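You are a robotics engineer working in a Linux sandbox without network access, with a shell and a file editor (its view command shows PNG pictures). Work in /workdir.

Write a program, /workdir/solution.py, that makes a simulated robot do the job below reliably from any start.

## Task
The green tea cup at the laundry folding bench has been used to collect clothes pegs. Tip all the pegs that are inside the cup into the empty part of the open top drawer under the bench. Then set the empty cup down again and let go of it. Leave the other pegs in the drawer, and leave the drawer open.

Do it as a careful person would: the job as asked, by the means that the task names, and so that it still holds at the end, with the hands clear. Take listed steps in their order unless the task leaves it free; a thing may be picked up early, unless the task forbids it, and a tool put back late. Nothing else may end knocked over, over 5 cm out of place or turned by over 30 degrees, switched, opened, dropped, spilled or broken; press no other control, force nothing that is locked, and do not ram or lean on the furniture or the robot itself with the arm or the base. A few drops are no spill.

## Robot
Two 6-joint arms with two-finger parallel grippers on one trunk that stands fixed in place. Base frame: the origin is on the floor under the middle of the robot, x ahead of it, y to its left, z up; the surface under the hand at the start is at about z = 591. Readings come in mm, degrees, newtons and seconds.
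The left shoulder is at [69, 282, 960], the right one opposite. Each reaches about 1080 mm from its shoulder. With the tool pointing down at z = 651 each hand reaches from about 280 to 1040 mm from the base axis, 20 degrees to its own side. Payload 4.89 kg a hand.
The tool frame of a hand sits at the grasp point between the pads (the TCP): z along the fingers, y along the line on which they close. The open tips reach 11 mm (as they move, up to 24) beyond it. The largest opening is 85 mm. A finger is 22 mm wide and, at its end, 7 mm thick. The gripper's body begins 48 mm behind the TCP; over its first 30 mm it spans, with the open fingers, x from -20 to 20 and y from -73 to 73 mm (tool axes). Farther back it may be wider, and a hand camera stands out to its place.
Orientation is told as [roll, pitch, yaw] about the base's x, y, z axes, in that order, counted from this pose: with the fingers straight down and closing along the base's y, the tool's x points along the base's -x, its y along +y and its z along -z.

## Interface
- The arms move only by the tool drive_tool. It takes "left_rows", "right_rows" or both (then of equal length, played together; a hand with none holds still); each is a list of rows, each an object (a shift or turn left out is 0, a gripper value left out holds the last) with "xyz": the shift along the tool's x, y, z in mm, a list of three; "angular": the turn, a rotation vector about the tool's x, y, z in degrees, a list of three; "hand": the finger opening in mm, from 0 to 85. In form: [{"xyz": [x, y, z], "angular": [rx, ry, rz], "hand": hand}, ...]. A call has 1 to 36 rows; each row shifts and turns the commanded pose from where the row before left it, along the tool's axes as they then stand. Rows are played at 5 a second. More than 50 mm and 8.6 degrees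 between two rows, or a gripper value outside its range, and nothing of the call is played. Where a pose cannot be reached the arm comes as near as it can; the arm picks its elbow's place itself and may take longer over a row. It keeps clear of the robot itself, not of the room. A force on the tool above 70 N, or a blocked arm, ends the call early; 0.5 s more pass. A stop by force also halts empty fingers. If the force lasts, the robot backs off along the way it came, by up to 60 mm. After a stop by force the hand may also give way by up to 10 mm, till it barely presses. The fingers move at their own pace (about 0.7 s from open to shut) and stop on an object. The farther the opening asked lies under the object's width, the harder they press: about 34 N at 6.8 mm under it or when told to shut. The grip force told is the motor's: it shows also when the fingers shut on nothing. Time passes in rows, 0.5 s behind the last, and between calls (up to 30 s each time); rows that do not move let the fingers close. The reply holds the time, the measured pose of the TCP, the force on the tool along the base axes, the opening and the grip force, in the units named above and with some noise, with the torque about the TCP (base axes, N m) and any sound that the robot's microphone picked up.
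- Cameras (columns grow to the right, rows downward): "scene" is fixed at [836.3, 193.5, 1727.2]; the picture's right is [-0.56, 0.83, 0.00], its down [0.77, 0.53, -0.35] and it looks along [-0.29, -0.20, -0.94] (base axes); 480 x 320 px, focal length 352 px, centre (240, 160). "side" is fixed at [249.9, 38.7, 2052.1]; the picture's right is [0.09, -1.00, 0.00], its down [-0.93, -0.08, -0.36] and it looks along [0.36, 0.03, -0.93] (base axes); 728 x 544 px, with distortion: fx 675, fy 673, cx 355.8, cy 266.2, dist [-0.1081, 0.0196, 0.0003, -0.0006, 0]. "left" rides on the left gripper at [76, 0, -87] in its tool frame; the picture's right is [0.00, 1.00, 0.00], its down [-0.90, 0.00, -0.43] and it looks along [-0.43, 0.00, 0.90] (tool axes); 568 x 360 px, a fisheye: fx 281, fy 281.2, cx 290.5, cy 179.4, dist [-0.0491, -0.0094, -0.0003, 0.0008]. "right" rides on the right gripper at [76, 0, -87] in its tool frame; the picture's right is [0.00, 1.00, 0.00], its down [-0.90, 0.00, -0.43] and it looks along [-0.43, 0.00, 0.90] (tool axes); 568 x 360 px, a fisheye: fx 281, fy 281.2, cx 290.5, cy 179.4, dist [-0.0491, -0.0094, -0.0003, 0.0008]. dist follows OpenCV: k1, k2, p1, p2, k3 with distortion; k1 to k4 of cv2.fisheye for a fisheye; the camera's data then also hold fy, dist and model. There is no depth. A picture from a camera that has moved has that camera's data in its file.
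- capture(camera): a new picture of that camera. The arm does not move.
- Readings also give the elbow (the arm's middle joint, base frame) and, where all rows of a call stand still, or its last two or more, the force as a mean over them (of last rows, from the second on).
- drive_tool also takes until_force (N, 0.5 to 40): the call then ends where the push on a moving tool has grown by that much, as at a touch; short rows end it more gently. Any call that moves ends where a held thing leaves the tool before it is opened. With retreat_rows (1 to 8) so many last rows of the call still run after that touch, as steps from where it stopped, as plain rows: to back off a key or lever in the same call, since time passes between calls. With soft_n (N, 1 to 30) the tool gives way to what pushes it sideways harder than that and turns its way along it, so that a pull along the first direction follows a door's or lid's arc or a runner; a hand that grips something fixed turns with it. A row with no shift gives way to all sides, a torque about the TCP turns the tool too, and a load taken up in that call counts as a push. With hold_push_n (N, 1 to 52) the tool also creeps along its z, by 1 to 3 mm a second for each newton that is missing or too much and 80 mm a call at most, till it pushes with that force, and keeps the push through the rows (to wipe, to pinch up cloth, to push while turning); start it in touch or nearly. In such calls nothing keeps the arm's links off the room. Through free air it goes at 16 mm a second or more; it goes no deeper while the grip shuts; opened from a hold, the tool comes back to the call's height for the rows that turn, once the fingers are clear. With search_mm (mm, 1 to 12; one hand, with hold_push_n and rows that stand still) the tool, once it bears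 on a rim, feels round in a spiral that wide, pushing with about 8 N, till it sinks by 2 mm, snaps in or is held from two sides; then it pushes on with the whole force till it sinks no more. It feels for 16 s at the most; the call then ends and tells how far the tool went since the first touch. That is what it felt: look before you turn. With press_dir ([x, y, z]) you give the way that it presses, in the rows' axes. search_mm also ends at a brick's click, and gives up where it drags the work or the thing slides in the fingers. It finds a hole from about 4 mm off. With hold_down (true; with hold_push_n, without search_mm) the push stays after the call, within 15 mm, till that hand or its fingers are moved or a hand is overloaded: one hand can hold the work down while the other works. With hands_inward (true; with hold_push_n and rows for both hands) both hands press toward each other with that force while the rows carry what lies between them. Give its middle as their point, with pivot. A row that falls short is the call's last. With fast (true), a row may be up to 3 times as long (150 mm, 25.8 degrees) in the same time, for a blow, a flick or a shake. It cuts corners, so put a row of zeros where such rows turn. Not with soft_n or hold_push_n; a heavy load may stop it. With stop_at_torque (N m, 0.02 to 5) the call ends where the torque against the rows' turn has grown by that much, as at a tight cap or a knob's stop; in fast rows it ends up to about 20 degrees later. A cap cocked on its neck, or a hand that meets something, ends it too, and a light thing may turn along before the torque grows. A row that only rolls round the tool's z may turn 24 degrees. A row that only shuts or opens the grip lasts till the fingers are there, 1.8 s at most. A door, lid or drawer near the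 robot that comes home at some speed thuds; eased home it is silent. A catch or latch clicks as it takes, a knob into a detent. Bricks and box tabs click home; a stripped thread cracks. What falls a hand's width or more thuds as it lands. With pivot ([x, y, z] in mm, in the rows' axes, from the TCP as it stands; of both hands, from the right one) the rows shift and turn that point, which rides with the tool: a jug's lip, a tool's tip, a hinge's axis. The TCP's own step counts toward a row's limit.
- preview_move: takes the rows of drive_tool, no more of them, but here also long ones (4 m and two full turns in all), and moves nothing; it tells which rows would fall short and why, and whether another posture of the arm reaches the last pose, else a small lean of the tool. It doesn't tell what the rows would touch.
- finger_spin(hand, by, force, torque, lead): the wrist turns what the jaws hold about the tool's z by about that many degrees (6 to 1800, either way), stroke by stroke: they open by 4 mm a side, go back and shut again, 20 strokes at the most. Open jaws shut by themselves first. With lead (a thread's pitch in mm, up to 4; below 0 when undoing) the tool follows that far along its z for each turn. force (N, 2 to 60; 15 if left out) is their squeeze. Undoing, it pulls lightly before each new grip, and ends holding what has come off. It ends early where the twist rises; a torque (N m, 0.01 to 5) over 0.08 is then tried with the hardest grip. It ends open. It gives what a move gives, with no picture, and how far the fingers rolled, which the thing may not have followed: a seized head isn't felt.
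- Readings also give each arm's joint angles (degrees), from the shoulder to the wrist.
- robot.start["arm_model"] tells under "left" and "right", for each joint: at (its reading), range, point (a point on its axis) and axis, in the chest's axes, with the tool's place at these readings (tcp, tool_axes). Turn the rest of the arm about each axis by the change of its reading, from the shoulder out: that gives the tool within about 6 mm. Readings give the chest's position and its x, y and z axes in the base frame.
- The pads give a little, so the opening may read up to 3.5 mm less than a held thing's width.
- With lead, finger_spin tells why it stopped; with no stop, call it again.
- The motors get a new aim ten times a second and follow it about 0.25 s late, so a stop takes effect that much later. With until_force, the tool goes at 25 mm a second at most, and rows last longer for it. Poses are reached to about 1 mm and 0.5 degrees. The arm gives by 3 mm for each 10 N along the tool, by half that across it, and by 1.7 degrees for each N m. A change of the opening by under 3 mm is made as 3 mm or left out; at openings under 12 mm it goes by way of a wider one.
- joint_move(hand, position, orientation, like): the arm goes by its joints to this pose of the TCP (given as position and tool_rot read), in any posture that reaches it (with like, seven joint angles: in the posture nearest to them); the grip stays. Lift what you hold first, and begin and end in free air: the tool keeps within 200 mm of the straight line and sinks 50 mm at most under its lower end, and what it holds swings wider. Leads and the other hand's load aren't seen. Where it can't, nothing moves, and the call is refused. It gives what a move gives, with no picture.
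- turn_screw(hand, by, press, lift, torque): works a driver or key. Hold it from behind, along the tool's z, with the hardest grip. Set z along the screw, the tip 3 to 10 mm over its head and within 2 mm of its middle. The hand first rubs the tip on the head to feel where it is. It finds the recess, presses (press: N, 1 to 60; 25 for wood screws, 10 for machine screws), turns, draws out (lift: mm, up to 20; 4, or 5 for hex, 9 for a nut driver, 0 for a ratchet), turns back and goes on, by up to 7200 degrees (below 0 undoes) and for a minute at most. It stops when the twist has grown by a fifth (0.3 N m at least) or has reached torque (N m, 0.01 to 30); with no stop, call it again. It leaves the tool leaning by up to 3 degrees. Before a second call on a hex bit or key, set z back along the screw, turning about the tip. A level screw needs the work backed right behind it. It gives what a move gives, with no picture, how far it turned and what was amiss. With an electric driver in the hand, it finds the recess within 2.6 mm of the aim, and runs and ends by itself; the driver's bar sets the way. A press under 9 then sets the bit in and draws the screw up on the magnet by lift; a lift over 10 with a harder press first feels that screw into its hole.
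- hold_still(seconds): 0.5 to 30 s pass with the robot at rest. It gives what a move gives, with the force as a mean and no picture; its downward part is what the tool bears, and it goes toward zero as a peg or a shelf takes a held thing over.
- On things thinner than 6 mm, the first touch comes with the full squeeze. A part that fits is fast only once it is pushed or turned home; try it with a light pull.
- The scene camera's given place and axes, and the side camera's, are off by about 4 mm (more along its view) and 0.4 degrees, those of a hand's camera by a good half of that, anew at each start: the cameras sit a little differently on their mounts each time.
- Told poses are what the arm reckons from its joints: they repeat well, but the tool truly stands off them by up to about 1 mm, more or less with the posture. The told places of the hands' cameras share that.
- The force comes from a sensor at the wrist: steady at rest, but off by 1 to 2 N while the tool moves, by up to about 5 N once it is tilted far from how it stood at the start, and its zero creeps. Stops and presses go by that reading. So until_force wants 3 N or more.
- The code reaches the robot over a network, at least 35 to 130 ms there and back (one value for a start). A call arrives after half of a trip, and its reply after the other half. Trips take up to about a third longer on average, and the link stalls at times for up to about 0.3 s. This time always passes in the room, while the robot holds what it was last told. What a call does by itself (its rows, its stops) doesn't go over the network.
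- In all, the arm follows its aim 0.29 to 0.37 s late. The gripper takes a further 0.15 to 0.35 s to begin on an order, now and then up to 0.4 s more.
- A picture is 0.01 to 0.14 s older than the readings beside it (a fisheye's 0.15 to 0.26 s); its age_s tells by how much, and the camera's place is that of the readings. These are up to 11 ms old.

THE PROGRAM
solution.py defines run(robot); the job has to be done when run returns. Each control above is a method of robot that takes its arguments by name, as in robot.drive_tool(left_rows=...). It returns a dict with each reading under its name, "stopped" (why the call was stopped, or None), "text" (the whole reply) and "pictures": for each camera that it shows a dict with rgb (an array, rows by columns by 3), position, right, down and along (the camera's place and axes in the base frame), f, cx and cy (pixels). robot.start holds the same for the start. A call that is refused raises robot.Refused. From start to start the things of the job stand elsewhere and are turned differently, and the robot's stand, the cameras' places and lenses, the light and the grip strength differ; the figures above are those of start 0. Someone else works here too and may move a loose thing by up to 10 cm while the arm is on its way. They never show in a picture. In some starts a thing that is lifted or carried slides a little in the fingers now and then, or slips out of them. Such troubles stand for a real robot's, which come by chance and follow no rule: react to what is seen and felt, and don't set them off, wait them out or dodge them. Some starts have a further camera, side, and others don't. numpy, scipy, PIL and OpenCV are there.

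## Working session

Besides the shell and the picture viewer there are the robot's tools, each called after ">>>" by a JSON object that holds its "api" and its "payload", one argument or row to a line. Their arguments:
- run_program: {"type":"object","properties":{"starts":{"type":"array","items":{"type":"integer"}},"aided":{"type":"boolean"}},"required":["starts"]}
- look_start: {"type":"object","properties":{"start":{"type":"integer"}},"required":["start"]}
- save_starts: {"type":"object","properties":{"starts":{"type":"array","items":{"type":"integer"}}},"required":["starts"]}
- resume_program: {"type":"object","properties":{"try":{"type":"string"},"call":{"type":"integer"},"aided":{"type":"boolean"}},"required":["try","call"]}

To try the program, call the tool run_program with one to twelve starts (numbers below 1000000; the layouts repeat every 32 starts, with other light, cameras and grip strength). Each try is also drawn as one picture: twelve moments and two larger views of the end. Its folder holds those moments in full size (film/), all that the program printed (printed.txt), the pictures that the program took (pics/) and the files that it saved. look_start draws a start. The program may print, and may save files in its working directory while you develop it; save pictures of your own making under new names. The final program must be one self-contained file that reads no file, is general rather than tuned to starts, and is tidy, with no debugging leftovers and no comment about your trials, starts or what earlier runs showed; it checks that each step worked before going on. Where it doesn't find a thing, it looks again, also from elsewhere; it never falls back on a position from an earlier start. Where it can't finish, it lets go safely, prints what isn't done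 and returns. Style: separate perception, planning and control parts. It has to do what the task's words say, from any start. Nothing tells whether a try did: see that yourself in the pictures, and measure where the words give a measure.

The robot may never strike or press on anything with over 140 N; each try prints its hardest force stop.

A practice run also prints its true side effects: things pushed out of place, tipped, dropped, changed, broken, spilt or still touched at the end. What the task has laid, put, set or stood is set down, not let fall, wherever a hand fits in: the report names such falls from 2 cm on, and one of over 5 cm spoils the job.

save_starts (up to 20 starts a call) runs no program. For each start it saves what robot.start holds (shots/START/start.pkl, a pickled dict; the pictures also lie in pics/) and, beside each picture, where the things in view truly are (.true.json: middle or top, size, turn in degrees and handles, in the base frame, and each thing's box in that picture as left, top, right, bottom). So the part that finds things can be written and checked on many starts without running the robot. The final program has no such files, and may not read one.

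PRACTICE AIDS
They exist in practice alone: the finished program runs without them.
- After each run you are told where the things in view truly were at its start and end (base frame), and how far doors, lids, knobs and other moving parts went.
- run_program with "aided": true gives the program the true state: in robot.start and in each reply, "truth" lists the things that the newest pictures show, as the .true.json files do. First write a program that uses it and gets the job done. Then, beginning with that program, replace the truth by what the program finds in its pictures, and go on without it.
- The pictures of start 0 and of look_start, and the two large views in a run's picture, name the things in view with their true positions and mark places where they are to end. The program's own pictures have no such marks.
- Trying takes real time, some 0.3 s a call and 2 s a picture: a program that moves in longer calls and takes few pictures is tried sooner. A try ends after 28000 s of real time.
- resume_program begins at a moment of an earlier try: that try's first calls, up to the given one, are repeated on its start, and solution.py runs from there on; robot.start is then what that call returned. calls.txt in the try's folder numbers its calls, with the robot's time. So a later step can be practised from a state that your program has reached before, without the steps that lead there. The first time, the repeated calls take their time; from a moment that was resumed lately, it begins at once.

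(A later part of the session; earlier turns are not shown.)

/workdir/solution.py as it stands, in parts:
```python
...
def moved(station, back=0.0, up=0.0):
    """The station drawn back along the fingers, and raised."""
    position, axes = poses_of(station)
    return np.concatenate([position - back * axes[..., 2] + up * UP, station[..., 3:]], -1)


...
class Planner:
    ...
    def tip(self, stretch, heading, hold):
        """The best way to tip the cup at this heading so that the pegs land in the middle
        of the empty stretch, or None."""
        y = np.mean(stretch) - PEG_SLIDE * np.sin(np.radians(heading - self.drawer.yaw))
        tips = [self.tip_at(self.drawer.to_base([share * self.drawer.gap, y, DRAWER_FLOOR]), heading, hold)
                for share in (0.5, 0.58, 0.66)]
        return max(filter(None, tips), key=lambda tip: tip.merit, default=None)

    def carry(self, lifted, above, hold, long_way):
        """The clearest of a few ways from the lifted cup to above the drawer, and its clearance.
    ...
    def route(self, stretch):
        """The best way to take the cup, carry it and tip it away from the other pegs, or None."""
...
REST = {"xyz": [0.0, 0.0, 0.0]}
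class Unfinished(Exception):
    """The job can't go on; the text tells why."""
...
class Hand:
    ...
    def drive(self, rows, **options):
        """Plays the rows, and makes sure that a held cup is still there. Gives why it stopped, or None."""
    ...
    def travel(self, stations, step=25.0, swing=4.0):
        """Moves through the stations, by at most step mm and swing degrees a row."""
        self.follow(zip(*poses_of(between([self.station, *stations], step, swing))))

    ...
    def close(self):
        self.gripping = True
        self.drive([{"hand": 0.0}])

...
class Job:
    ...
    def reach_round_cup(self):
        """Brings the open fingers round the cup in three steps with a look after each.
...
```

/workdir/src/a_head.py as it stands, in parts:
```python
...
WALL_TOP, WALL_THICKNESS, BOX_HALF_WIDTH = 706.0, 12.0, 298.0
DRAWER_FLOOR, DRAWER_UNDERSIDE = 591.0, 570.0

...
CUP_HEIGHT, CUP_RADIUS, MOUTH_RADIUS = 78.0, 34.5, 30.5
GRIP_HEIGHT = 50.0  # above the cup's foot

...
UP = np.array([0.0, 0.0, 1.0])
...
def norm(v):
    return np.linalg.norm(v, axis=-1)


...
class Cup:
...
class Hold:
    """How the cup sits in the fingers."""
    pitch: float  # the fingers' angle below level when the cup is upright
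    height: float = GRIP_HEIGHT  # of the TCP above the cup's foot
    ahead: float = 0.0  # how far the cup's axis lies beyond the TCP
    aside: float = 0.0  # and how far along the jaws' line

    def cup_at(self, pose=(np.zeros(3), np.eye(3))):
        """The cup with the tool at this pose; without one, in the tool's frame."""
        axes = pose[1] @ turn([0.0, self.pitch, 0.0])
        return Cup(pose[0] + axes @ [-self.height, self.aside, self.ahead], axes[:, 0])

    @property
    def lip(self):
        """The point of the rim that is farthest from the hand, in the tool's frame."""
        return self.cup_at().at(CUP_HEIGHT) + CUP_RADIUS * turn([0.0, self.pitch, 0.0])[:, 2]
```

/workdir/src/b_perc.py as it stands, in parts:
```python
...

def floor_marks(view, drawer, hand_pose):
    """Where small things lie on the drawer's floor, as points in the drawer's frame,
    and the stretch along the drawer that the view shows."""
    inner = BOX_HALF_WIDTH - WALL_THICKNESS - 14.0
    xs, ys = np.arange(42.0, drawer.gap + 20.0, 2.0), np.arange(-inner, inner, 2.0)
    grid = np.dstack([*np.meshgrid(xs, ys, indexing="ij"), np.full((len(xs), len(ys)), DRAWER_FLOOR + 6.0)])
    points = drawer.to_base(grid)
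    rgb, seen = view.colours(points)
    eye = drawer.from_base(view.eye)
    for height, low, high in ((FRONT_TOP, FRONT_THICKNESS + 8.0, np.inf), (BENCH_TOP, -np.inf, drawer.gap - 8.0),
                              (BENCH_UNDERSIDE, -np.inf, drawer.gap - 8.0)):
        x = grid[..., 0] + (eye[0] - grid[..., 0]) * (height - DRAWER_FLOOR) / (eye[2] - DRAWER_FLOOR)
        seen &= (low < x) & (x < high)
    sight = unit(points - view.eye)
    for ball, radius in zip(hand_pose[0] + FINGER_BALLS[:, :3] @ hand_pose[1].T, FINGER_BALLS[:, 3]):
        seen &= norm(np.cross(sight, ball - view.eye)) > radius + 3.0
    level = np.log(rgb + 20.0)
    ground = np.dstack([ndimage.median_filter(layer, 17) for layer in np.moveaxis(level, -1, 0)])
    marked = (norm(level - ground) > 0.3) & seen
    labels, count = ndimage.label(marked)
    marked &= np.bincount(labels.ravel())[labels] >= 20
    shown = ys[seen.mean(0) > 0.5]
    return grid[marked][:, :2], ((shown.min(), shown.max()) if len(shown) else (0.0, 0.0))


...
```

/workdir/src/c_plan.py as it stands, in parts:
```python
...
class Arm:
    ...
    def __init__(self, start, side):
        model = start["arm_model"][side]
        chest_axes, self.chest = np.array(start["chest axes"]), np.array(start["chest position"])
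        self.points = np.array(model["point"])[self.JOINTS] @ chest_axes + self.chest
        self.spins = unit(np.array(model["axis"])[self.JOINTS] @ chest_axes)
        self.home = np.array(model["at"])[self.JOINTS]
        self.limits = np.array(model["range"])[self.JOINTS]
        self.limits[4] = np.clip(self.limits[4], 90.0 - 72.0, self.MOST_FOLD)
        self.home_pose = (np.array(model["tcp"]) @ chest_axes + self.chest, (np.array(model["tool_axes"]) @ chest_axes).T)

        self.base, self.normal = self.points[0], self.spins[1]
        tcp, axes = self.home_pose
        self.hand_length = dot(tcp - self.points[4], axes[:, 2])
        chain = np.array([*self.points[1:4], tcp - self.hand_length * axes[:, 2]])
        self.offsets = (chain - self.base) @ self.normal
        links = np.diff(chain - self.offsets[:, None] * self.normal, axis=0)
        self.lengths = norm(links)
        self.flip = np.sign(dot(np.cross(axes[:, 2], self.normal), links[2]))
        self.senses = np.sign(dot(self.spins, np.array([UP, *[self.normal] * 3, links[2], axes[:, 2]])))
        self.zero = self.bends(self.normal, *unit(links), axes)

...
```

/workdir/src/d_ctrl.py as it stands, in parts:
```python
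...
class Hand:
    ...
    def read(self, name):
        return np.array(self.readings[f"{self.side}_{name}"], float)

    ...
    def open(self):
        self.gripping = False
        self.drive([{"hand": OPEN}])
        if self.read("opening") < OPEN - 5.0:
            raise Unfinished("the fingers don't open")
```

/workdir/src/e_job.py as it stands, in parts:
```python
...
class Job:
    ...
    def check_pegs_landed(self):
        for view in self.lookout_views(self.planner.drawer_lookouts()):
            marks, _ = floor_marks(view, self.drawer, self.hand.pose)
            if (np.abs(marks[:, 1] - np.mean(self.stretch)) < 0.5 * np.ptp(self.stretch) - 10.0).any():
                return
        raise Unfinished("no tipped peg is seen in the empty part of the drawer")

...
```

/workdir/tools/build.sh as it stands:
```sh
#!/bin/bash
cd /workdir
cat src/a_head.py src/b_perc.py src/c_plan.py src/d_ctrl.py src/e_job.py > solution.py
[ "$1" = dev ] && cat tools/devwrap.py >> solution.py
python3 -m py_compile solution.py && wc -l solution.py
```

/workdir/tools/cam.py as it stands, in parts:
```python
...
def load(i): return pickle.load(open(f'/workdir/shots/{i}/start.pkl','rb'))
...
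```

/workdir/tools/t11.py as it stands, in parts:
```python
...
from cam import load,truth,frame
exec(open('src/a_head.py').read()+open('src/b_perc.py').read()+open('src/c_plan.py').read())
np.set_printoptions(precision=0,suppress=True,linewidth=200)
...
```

```bash
cd /workdir && python3 - <<'EOF'
import re
def sub(f,a,b):
    s=open(f).read(); assert s.count(a)==1,(f,a,s.count(a)); open(f,'w').write(s.replace(a,b))
sub('src/a_head.py','DRAWER_FLOOR, DRAWER_UNDERSIDE = 591.0, 570.0','DRAWER_FLOOR = 591.0')
sub('src/b_perc.py','''def floor_marks(view, drawer, hand_pose):
    """Where small things lie on the drawer's floor, as points in the drawer's frame,
    and the stretch along the drawer that the view shows."""''','''def floor_marks(view, drawer, hand_pose, contrast=0.3):
    """Where small things stand out from the drawer's floor by this contrast, as points in
    the drawer's frame, and the stretch along the drawer that the view shows."""''')
sub('src/b_perc.py','(norm(level - ground) > 0.3) & seen','(norm(level - ground) > contrast) & seen')
sub('src/e_job.py','marks, _ = floor_marks(view, self.drawer, self.hand.pose)','marks, _ = floor_marks(view, self.drawer, self.hand.pose, contrast=0.2)')
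sub('src/c_plan.py','''        self.home_pose = (np.array(model["tcp"]) @ chest_axes + self.chest, (np.array(model["tool_axes"]) @ chest_axes).T)
''','''        self.home_pose = (np.array(model["tcp"]) @ chest_axes + self.chest,
                          (np.array(model["tool_axes"]) @ chest_axes).T)
''')
EOF
python3 - <<'EOF'
import pickle
seen={}
for i in range(40):
    try: s=pickle.load(open(f'/workdir/shots/{i}/start.pkl','rb'))
    except Exception as e: continue
    print(i,s['right_position'],end='; ')
EOF
grep -h "hold\|open" runs/010_start5/log.txt | head -40
```

```text
0 [534.4, -168.9, 1180.3]; 1 [553.0, -264.4, 1198.9]; 2 [591.3, -322.6, 1145.5]; 3 [539.3, -153.2, 1107.8]; 4 [600.1, -225.5, 1103.7]; 5 [532.0, -267.5, 1157.2]; 6 [408.3, -493.0, 1200.1]; 7 [490.6, -269.5, 1184.4]; 8 [533.4, -172.5, 1155.3]; 9 [576.0, -264.5, 1118.4]; 10 [602.2, -280.8, 1164.2]; 11 [523.0, -201.9, 1187.5]; 12 [522.6, -202.1, 1145.8]; 13 [576.9, -272.4, 1101.9]; 14 [526.8, -192.6, 1178.1]; 15 [651.6, -333.5, 1107.8]; 16 [520.1, -209.3, 1188.1]; 17 [443.7, -525.2, 1186.5]; 18 [569.1, -263.3, 1143.2]; 19 [573.2, -243.1, 1164.8]; 20 [625.5, -209.6, 1114.0]; 21 [582.9, -281.3, 1170.3]; 22 [589.4, -284.2, 1121.0]; 23 [545.9, -340.8, 1151.9]; 24 [497.0, -258.2, 1206.8]; 25 [356.1, -483.6, 1126.0]; 26 [590.2, -329.0, 1147.7]; 27 [591.4, -221.4, 1131.1]; 28 [524.0, -199.4, 1153.6]; 29 [524.3, -197.0, 1180.9]; 30 [487.5, -277.4, 1182.9]; 31 [508.0, -235.7, 1191.6]; 32 [602.7, -282.5, 1112.3]; 33 [505.6, -241.1, 1136.1]; 34 [572.7, -209.4, 1149.1]; 35 [537.7, -159.3, 1163.0]; 36 [582.0, -269.9, 1136.0]; 37 [529.8, -182.1, 1167.3]; 38 [483.1, -593.2, 1127.9]; 39 [543.3, -254.6, 1196.7];   [1] drive_tool t=11.1 35 right [640.5, -101.8, 1050.2] F [-0.3, -0.3, 0.6] open 85.2 0.0  
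  [3] drive_tool t=18.6 23 right [825.7, -3.5, 987.6] F [-1.3, -3.0, -4.0] open 85.2 0.0  
  [5] drive_tool t=22.2 6 right [866.7, -35.7, 978.2] F [-1.1, -2.5, -3.4] open 85.2 0.1  
  [7] drive_tool t=25.1 10 right [922.9, -61.9, 921.7] F [-1.6, -2.9, -3.1] open 85.2 0.0  
  [9] drive_tool t=27.3 1 right [922.8, -61.8, 921.9] F [-1.4, -2.5, -2.9] open 63.6 43.9  
  [10] drive_tool t=29.3 6 right [923.1, -62.1, 956.0] F [-1.1, -2.7, -5.2] open 63.6 44.2  
measure_hold pitch 23.8 height 49.0 ahead -2.0
  [12] drive_tool t=34.4 21 right [553.5, -45.9, 979.2] F [0.2, -0.4, -1.2] open 64.3 44.9  
measure_hold pitch 24.4 height 82.2 ahead 0.4
  [14] drive_tool t=39.9 23 right [925.0, -64.6, 986.1] F [-1.1, -3.0, -5.0] open 64.3 45.0  
measure_hold pitch 26.0 height 81.1 ahead 0.5
  [16] drive_tool t=41.7 4 right [922.7, -59.5, 972.7] F [-0.3, -3.2, -4.9] open 64.3 44.5  
  [17] drive_tool t=43.6 14 right [923.0, -59.7, 960.9] F [-1.5, -2.5, -2.0] open 64.3 45.4 stopped in row 7 (right hand): the force on the tool changed by as much as was asked; the commanded pose now lies on the row's line, as far along as the tool got 
  [18] hold_still t=44.7 0 right [923.1, -59.7, 960.9] F [-0.3, -2.8, -2.7] open 64.3 44.4  
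  [19] drive_tool t=46.0 1 right [923.3, -59.7, 960.8] F [-0.9, -3.0, -3.2] open 85.2 0.1  
  [20] drive_tool t=49.0 11 right [829.9, -14.0, 1036.4] F [-0.8, -3.0, -4.0] open 85.2 0.0  
  [22] drive_tool t=52.7 6 right [851.0, -24.9, 989.5] F [-1.2, -2.7, -4.0] open 85.2 0.1  
  [24] drive_tool t=56.4 6 right [887.5, -43.2, 977.8] F [-0.9, -2.4, -3.4] open 85.2 0.1  
  [26] drive_tool t=59.0 9 right [940.4, -71.9, 921.4] F [-1.3, -2.7, -3.4] open 85.2 0.1  
  [28] drive_tool t=61.3 1 right [940.2, -71.7, 921.8] F [-0.9, -2.3, -3.4] open 62.8 44.7  
  [29] drive_tool t=63.2 6 right [940.7, -71.9, 956.6] F [-1.0, -3.2, -5.1] open 62.8 44.5  
measure_hold pitch 22.9 height 48.6 ahead -1.0
  [31] drive_tool t=68.3 21 right [554.6, -45.7, 978.5] F [0.4, -0.1, -1.1] open 62.8 45.0  
measure_hold pitch 22.5 height 48.4 ahead -2.3
  [33] drive_tool t=72.7 17 right [560.3, -47.5, 655.6] F [-0.4, 0.3, -0.2] open 62.8 44.7  
  [34] drive_tool t=80.7 36 right [595.5, -71.5, 721.7] F [-3.3, -0.4, -0.9] open 62.8 45.2  
  [35] drive_tool t=82.2 4 right [597.5, -73.0, 731.1] F [-3.3, -0.6, -0.4] open 62.8 44.6  
measure_hold pitch 22.0 height 49.6 ahead -2.6
  [37] drive_tool t=89.5 32 right [554.6, -44.5, 974.6] F [-0.3, -0.1, -1.2] open 62.8 45.4  
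measure_hold pitch 23.4 height 47.0 ahead -1.7
  [39] drive_tool t=94.8 22 right [944.0, -74.1, 954.7] F [-0.9, -3.1, -4.8] open 62.8 42.8  
measure_hold pitch 28.8 height 43.8 ahead 0.6
  [41] drive_tool t=96.8 5 right [941.0, -69.6, 935.7] F [-1.1, -2.4, -3.4] open 62.8 42.9  
  [42] drive_tool t=99.0 14 right [941.5, -69.7, 918.2] F [-0.9, -2.5, -2.3] open 62.8 42.9 stopped in row 8 (right hand): the force on the tool changed by as much as was asked; the commanded pose now lies on the row's line, as far along as the tool got 
  [43] hold_still t=100.1 0 right [941.5, -69.7, 918.3] F [-1.0, -2.4, -2.1] open 62.8 43.0  
  [44] drive_tool t=101.4 1 right [941.5, -69.6, 918.2] F [-1.1, -2.4, -2.4] open 84.8 0.1  
  [45] drive_tool t=104.3 11 right [851.7, -21.8, 997.0] F [-1.0, -2.6, -2.8] open 84.8 0.0  
  [47] drive_tool t=109.2 20 right [640.4, -102.4, 1050.2] F [-0.3, 0.0, 0.1] open 84.8 0.1  
```

```bash
cd /workdir && cat tools/t11.py tools/t12.py; for r in 010_start14 012_start109; do echo $r; grep -h "measure_hold\|sits_well" runs/$r/log.txt; done; cat runs/01[012]*/printed.txt | grep -v ^Done | head -40
```

```text
import sys,time,os; sys.path.insert(0,'tools')
from cam import load,truth,frame
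exec(open('src/a_head.py').read()+open('src/b_perc.py').read()+open('src/c_plan.py').read())
np.set_printoptions(precision=0,suppress=True,linewidth=200)
for i in map(int,sys.argv[1:]):
    s=load(i); o,B=frame(i); p=o+28*B[:,0]; d=Drawer(p[0],p[1],np.degrees(np.arctan2(B[1,0],B[0,0])),274.)
    cup=Cup(np.array(truth(i)['tea cup']['centre'])-39*UP,UP)
    for a,b in ((('left','right'),) if os.environ.get('L') else (('right','left'),('left','right'))):
        arm=Arm(s,a); P=Planner(arm,Arm(s,b),d,cup); t=time.time(); r=P.route((-272,5)); t=time.time()-t
        if r is None: print(i,a,'NONE',round(t,1)); continue
        lk=P.drawer_lookouts(); t1=P.transit(arm.home,poses_of(lk[0])) if len(lk) else None; t2=P.transit(arm.solve(*poses_of(lk[0]))[0] if len(lk) else arm.home,poses_of(moved(r.grip,*LOOK)))
        pp,ax=poses_of(r.tip.tilt); lips=d.from_base(pp+ax@r.hold.lip)
        print(i,a[0],'p',r.hold.pitch,'gh',round(r.grip[3]-d.yaw),'ph',round(r.tip.down[0][3]-d.yaw),'lip',lips[0,:2],lips[:,2]-DRAWER_FLOOR,'clear',round(r.tip.clearance),round(P.assess(*poses_of(r.grip[None]))[0][0]),arm.solve(*poses_of(r.grip))[0],len(lk),len(P.bench_lookouts()),t1 is not None,t2 is not None,round(t,1),flush=True)
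        break
import sys,time; sys.path.insert(0,'tools')
from cam import load,truth,frame
exec(open('src/a_head.py').read()+open('src/b_perc.py').read()+open('src/c_plan.py').read())
for i in map(int,sys.argv[1:]):
    s=load(i); o,B=frame(i); p=o+28*B[:,0]; d=Drawer(p[0],p[1],np.degrees(np.arctan2(B[1,0],B[0,0])),274.)
    c0=np.array(truth(i)['tea cup']['centre'])-39*UP
    line=f'{i} {d.from_base(c0)[:2].round()} '
    for a in (-90,-45,0,45):
        c=c0+d.axes@[90*np.cos(np.radians(a)),90*np.sin(np.radians(a)),0]; l=d.from_base(c)
        if l[1]>-275 or l[0]<317: c[2]=850
        txt='--'
        for a_,b,inw in(('right','left',0),('left','right',0),('left','right',1),('right','left',1)):
            r=Planner(Arm(s,a_),Arm(s,b),d,Cup(c,UP)).route((-272,5),inw)
            if r is not None:
                txt=f"{a_[0]}{r.hold.pitch:.0f} g{r.grip[3]-d.yaw:.0f}{'L' if len(r.carry)>3 else ''}"+(' I'+str((poses_of(r.tip.tilt)[0]+poses_of(r.tip.tilt)[1]@r.hold.lip)[[2,4],2].round().astype(int)-591) if inw else ''); break
        line+=txt.ljust(22)
    print(line,flush=True)
010_start14
measure_hold pitch 27.4 height 73.1 ahead 2.0
sits_well False
measure_hold pitch 26.5 height 52.2 ahead 1.4
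sits_well True
measure_hold pitch 26.2 height 53.1 ahead 0.8
sits_well True
measure_hold pitch 26.0 height 54.2 ahead 2.0
measure_hold pitch 25.7 height 52.8 ahead 0.8
measure_hold pitch 26.4 height 51.7 ahead 1.4
012_start109
measure_hold pitch 30.3 height 75.7 ahead 1.8
sits_well False
measure_hold pitch 17.3 height 63.5 ahead -1.0
sits_well False
measure_hold pitch 28.6 height 50.7 ahead 0.2
sits_well True
measure_hold pitch 28.5 height 45.7 ahead -2.8
sits_well True
measure_hold pitch 27.4 height 46.6 ahead -3.5
measure_hold pitch 28.3 height 45.6 ahead -3.1
measure_hold pitch 28.7 height 45.4 ahead -2.8
grip 27/73 REGRIP grip 27/52 26/53 26/54 empty 26/53 empty 26/52 114.9
grip 22/51 21/53 22/54 empty 21/53 empty 25/51 127.4
grip 24/49 24/82 REGRIP 26/81 grip 23/49 22/48 22/50 empty 23/47 empty 29/44 109.2
grip 29/52 28/51 27/52 empty 27/51 empty 28/52 75.2
grip 22/45 22/45 22/47 empty 22/45 empty 23/46 78.1
grip 18/51 18/52 18/53 empty 17/52 empty 18/51 77.0
grip 22/52 22/52 26/52 empty 33/48 empty 34/38 74.5
grip 23/47 22/47 22/48 empty 22/47 empty 24/46 75.8
grip 30/52 29/51 29/52 empty 29/49 empty 29/50 73.8
grip 23/48 22/48 23/48 empty 22/48 empty 23/48 74.7
grip 22/48 24/49 21/54 empty 24/49 empty 24/48 72.3
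grip 22/51 22/50 23/52 empty 23/50 empty 22/51 78.3
grip 23/50 23/50 23/50 empty 23/50 empty 23/50 74.2
grip 27/48 27/48 28/50 empty 28/49 empty 28/49 71.1
grip 22/48 24/48 28/48 empty 28/47 empty 29/46 76.6
grip 23/49 22/49 22/51 empty 23/49 empty 23/49 75.9
grip 30/53 27/53 24/55 empty 27/53 empty 27/52 72.7
grip 22/48 25/46 30/43 empty 33/41 empty 36/41 73.9
grip 29/49 29/50 31/49 empty 34/47 empty 37/46 71.2
grip 24/49 22/51 24/51 empty 22/51 empty 24/49 75.2
grip 23/49 22/50 23/51 empty 23/50 empty 22/49 75.7
grip 29/49 29/48 26/49 empty 26/48 empty 29/49 75.8
grip 23/51 22/51 23/53 empty 22/51 empty 22/51 77.7
grip 26/49 26/50 30/55 empty 34/49 empty 35/48 71.3
grip 23/50 24/49 23/52 empty 23/49 empty 23/50 74.5
grip 30/76 REGRIP grip 17/63 REGRIP grip 29/51 29/46 27/47 empty 28/46 empty 29/45 119.5
grip 27/51 27/55 27/53 empty 28/51 empty 31/47 75.7
grip 22/48 21/48 22/49 empty 22/48 empty 22/48 72.1
```

```bash
cd /workdir && sed 's/^np.set_print/GRIP_HEIGHT=float(os.environ.get("G",50)); Hold.__init__.__defaults__=(GRIP_HEIGHT,0.0,0.0)\nnp.set_print/' tools/t11.py > tools/t31.py && (G=42 OMP_NUM_THREADS=1 python3 tools/t31.py $(seq 0 31) > v/g42.txt & G=50 OMP_NUM_THREADS=1 python3 tools/t31.py $(seq 0 31) > v/g50.txt; wait); paste -d'\n' <(cut -d'[' -f1-3 v/g42.txt) <(cut -d'[' -f1-3 v/g50.txt | sed 's/^/      /') | tr -s ' '
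```

```text
0 r p 24.0 gh -57 ph -80 lip [ 137. -104.] [38. 38. 38. 38. 48. 78. 98.] clear 25 24 
 0 r p 24.0 gh -69 ph -80 lip [ 137. -104.] [ 38. 38. 38. 38. 58. 88. 108.] clear 27 26 
1 r p 28.0 gh -73 ph -80 lip [ 159. -104.] [38. 38. 38. 38. 58. 88.] clear 24 26 
 1 r p 28.0 gh -73 ph -80 lip [ 137. -104.] [38. 38. 38. 38. 68. 98.] clear 25 34 
2 r p 24.0 gh -59 ph -90 lip [ 159. -104.] [38. 38. 38. 38. 48. 78. 98.] clear 24 25 
 2 r p 24.0 gh -73 ph -80 lip [ 137. -104.] [ 38. 38. 38. 38. 58. 88. 108.] clear 27 25 
3 r p 24.0 gh -69 ph -80 lip [ 137. -104.] [38. 38. 38. 38. 48. 78. 98.] clear 25 25 
 3 r p 24.0 gh -69 ph -80 lip [ 137. -104.] [ 38. 38. 38. 38. 58. 88. 108.] clear 27 32 
4 r p 28.0 gh -71 ph -80 lip [ 159. -104.] [38. 38. 38. 38. 58. 88.] clear 24 26 
 4 r p 28.0 gh -71 ph -80 lip [ 137. -104.] [38. 38. 38. 38. 68. 98.] clear 25 34 
5 r p 24.0 gh -69 ph -80 lip [ 137. -104.] [38. 38. 38. 38. 48. 78. 98.] clear 25 24 
 5 r p 24.0 gh -71 ph -80 lip [ 137. -104.] [ 38. 38. 38. 38. 58. 88. 108.] clear 27 31 
6 r p 28.0 gh -68 ph -80 lip [ 137. -104.] [38. 38. 38. 38. 58. 88.] clear 24 26 
 6 r p 28.0 gh -68 ph -80 lip [ 137. -104.] [38. 38. 38. 38. 68. 98.] clear 24 34 
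7 r p 24.0 gh -69 ph -90 lip [ 159. -104.] [38. 38. 38. 38. 48. 78. 98.] clear 24 27 
 7 r p 24.0 gh -69 ph -80 lip [ 137. -104.] [ 38. 38. 38. 38. 58. 88. 108.] clear 27 35 
8 r p 24.0 gh -61 ph -80 lip [ 137. -104.] [38. 38. 38. 38. 48. 78. 98.] clear 25 25 
 8 r p 24.0 gh -69 ph -80 lip [ 137. -104.] [ 38. 38. 38. 38. 58. 88. 108.] clear 27 28 
9 r p 28.0 gh -53 ph -90 lip [ 137. -104.] [ 38. 38. 38. 48. 58. 88. 108.] clear 22 26 
 9 r p 24.0 gh -53 ph -80 lip [ 137. -104.] [ 38. 38. 38. 38. 58. 88. 108.] clear 27 22 
10 r p 24.0 gh -71 ph -80 lip [ 137. -104.] [38. 38. 38. 38. 48. 78. 98.] clear 25 27 
 10 r p 24.0 gh -71 ph -80 lip [ 137. -104.] [ 38. 38. 38. 38. 58. 88. 108.] clear 27 35 
11 r p 28.0 gh -73 ph -90 lip [ 137. -104.] [ 38. 38. 38. 48. 58. 88. 108.] clear 22 26 
 11 r p 24.0 gh -71 ph -80 lip [ 137. -104.] [ 38. 38. 38. 38. 58. 88. 108.] clear 27 23 
12 r p 24.0 gh -73 ph -90 lip [ 159. -104.] [38. 38. 38. 38. 48. 78. 98.] clear 24 27 
 12 r p 24.0 gh -73 ph -80 lip [ 137. -104.] [ 38. 38. 38. 38. 58. 88. 108.] clear 27 35 
13 r p 28.0 gh -61 ph -90 lip [ 137. -104.] [ 38. 38. 38. 48. 58. 88. 108.] clear 22 26 
 13 r p 28.0 gh -61 ph -90 lip [ 159. -104.] [ 38. 38. 38. 48. 68. 98. 118.] clear 23 34 
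14 r p 28.0 gh -51 ph -90 lip [ 137. -104.] [ 38. 38. 38. 48. 58. 88. 108.] clear 22 25 
 14 r p 28.0 gh -51 ph -90 lip [ 159. -104.] [ 38. 38. 38. 48. 68. 98. 118.] clear 23 32 
15 r p 28.0 gh -67 ph -90 lip [ 137. -104.] [ 38. 38. 38. 48. 58. 88. 108.] clear 22 26 
 15 r p 28.0 gh -67 ph -90 lip [ 159. -104.] [ 38. 38. 38. 48. 68. 98. 118.] clear 23 34 
16 r p 24.0 gh -59 ph -90 lip [ 159. -104.] [38. 38. 38. 38. 48. 78. 98.] clear 24 25 
 16 r p 24.0 gh -71 ph -80 lip [ 137. -104.] [ 38. 38. 38. 38. 58. 88. 108.] clear 27 25 
17 r p 24.0 gh -64 ph -90 lip [ 159. -104.] [38. 38. 38. 38. 48. 78. 98.] clear 24 27 
 17 r p 24.0 gh -64 ph -90 lip [ 159. -104.] [ 38. 38. 38. 38. 58. 88. 108.] clear 23 35 
18 r p 24.0 gh -59 ph -80 lip [ 137. -104.] [38. 38. 38. 38. 48. 78. 98.] clear 25 26 
 18 r p 24.0 gh -69 ph -80 lip [ 137. -104.] [ 38. 38. 38. 38. 58. 88. 108.] clear 27 27 
19 r p 24.0 gh -73 ph -80 lip [ 137. -104.] [38. 38. 38. 38. 48. 78. 98.] clear 25 27 
 19 r p 24.0 gh -73 ph -80 lip [ 137. -104.] [ 38. 38. 38. 38. 58. 88. 108.] clear 27 35 
20 r p 28.0 gh -53 ph -90 lip [ 137. -104.] [ 38. 38. 38. 48. 58. 88. 108.] clear 22 26 
 20 r p 28.0 gh -53 ph -90 lip [ 159. -104.] [ 38. 38. 38. 48. 68. 98. 118.] clear 23 34 
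21 r p 24.0 gh -71 ph -80 lip [ 137. -104.] [38. 38. 38. 38. 48. 78. 98.] clear 25 27 
 21 r p 24.0 gh -71 ph -80 lip [ 137. -104.] [ 38. 38. 38. 38. 58. 88. 108.] clear 27 35 
22 r p 28.0 gh -75 ph -80 lip [ 159. -104.] [38. 38. 38. 38. 58. 88.] clear 24 26 
 22 r p 28.0 gh -75 ph -80 lip [ 137. -104.] [38. 38. 38. 38. 68. 98.] clear 25 34 
23 r p 24.0 gh -61 ph -90 lip [ 159. -104.] [38. 38. 38. 38. 48. 78. 98.] clear 24 27 
 23 r p 24.0 gh -61 ph -80 lip [ 137. -104.] [ 38. 38. 38. 38. 58. 88. 108.] clear 27 35 
24 r p 24.0 gh -67 ph -80 lip [ 137. -104.] [38. 38. 38. 38. 48. 78. 98.] clear 25 24 
 24 r p 24.0 gh -71 ph -80 lip [ 137. -104.] [ 38. 38. 38. 38. 58. 88. 108.] clear 27 29 
25 r p 28.0 gh -68 ph -90 lip [ 181. -104.] [38. 38. 38. 38. 58. 88.] clear 20 26 
 25 r p 28.0 gh -68 ph -90 lip [ 181. -104.] [38. 38. 38. 38. 68. 98.] clear 20 34 
26 r p 28.0 gh -71 ph -80 lip [ 159. -104.] [38. 38. 38. 38. 58. 88.] clear 24 26 
 26 r p 28.0 gh -71 ph -80 lip [ 137. -104.] [38. 38. 38. 38. 68. 98.] clear 25 34 
27 r p 28.0 gh -77 ph -90 lip [ 137. -104.] [ 38. 38. 38. 48. 58. 88. 108.] clear 22 26 
 27 r p 24.0 gh -75 ph -80 lip [ 137. -104.] [ 38. 38. 38. 38. 58. 88. 108.] clear 27 25 
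28 r p 24.0 gh -1 ph -90 lip [ 137. -104.] [38. 38. 38. 48. 58. 78. 98.] clear 24 27 
 28 r p 24.0 gh -1 ph -90 lip [ 137. -104.] [ 38. 38. 38. 48. 58. 88. 108.] clear 25 35 
29 r p 24.0 gh -57 ph -80 lip [ 137. -104.] [38. 38. 38. 38. 48. 78. 98.] clear 25 24 
 29 r p 24.0 gh -61 ph -80 lip [ 137. -104.] [ 38. 38. 38. 38. 58. 88. 108.] clear 27 26 
30 r p 28.0 gh -77 ph -90 lip [ 137. -104.] [ 38. 38. 38. 48. 58. 88. 108.] clear 22 26 
 30 r p 24.0 gh -73 ph -80 lip [ 137. -104.] [ 38. 38. 38. 38. 58. 88. 108.] clear 27 24 
31 r p 24.0 gh -71 ph -90 lip [ 159. -104.] [38. 38. 38. 38. 48. 78. 98.] clear 24 25 
 31 r p 24.0 gh -73 ph -80 lip [ 137. -104.] [ 38. 38. 38. 38. 58. 88. 108.] clear 27 31 
```

```bash
cd /workdir && python3 - <<'EOF'
def sub(f,a,b):
    s=open(f).read(); assert s.count(a)==1,(f,a,s.count(a)); open(f,'w').write(s.replace(a,b))
sub('src/a_head.py','GRIP_HEIGHT = 50.0  # above the cup\'s foot','GRIP_HEIGHT = 46.0  # above the cup\'s foot: the middle of its straight wall')
sub('src/a_head.py','ahead: float = 0.0  # how far','ahead: float = 1.5  # how far')
EOF
cat > tools/faults.py <<'EOF'

# ---- fault injection (development only)
_run2 = run
def _nth(owner, name, when, act):
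    get = (lambda: owner[name]) if isinstance(owner, dict) else (lambda: getattr(owner, name))
    inner = get(); n = [0]
    def outer(*a, **k):
        n[0] += 1
        return act(inner, a, k) if n[0] in when else inner(*a, **k)
    if isinstance(owner, dict): owner[name] = outer
    else: setattr(owner, name, outer)
def _slip(hand):
    hand.readings = hand.robot.drive_tool(**{hand.side + '_rows': [{'hand': 85.0}]})
    hand.drive([{'hand': 0.0}])
def _shifted(d):
    def act(f, a, k):
        r = f(*a, **k); job = a[0]
        job.cup = Cup(job.cup.foot + job.drawer.axes @ np.array([*d, 0.0]), UP); return r
    return act
def _inject(name, robot):
    for f in name.split('+'):
        if f == 'noside': robot.start['pictures'].pop('side', None)
        if f == 'nocup': _nth(_g, 'search_cup', {1, 2}, lambda f, a, k: None)
        if f == 'nodrawer': _nth(_g, 'fit_drawer', {1, 2}, lambda f, a, k: (f(*a, **k)[0], np.zeros(len(a[0]))))
        if f == 'nostretch': _nth(_g, 'empty_stretch', set(range(1, 3)), lambda f, a, k: (0.0, 0.0))
        if f == 'nostretchR':
            def act(f, a, k):
                return f(*a, **k)[:0] if a[0].arm.base[1] < 0 else f(*a, **k)[:1]
            _nth(Planner, 'drawer_lookouts', {1, 2}, act)
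        if f.startswith('off'): _nth(Job, 'find_empty_part', {1}, _shifted(eval(f[3:])))
        if f.startswith('late'):   # the far look is wrong, as if the cup were moved after it
            d = eval(f[4:])
            def act(f, a, k):
                c = f(*a, **k); return c and Cup(c.foot + a[1].axes @ np.array([*d, 0.0]), UP)
            _nth(Job, 'find_empty_part', {1}, _shifted(d)); _nth(_g, 'measure_cup', {1}, act)
        if f == 'sliplift':
            def act(f, a, k):
                j = a[0]; assert any(j.reach_round_cup() for _ in range(3)); j.hold, j.stood = j.route.hold, False
                j.hand.close(); j.hand.travel([moved(j.hand.station, up=22.0)], 10.0)
                j.hand.readings = j.robot.drive_tool(right_rows=[{'hand': 85.0}]); j.hand.travel([moved(j.hand.station, up=13.0)], 10.0)
            _nth(Job, 'take_cup', {1}, act)
        if f == 'slipback':
            def act(f, a, k):
                f(*a, **k); j = a[0]
                j.hand.readings = j.robot.drive_tool(right_rows=[{'hand': 85.0}]); j.hand.drive([REST])
            _nth(Job, 'carry_back', {1}, act)
        if f == 'slipdrawer':
            def act(f, a, k):
                j = a[0]; j.hand.travel(j.route.carry[1:]); j.hand.travel(j.route.tip.down); _slip(j.hand)
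            _nth(Job, 'empty_cup', {1}, act)
        if f == 'pegs': _nth(_g, 'shows_pegs', {1, 2}, lambda f, a, k: True)
        if f == 'stuck':
            def act(f, a, k): raise Unfinished('injected')
            _nth(Job, 'sees_pegs', {1}, act)
def run(robot):
    key = tuple(robot.start['right_position'])
    name = next((v for k, v in _FAULTS.items() if norm(np.subtract(k, key)) < 1.0), '')
    print('FAULT', name); _inject(name, robot)
    _run2(robot)
EOF
cat > tools/fbuild.py <<'EOF'
import sys,pickle,subprocess
subprocess.run(['/workdir/tools/build.sh','dev'])
F={tuple(pickle.load(open(f'/workdir/shots/{a.split("=")[0]}/start.pkl','rb'))['right_position']):a.split('=')[1] for a in sys.argv[1:]}
open('/workdir/solution.py','a').write(f'_FAULTS={F!r}\n'+open('/workdir/tools/faults.py').read())
EOF
python3 tools/fbuild.py 0=noside+nocup 1=noside+nodrawer 2=nostretchR '3=off(70,70)' '4=off(-40,-90)' '7=late(60,-60)' 8=sliplift 10=slipback 12=pegs 13=stuck && python3 -m py_compile solution.py
```

```text
1191 solution.py
```

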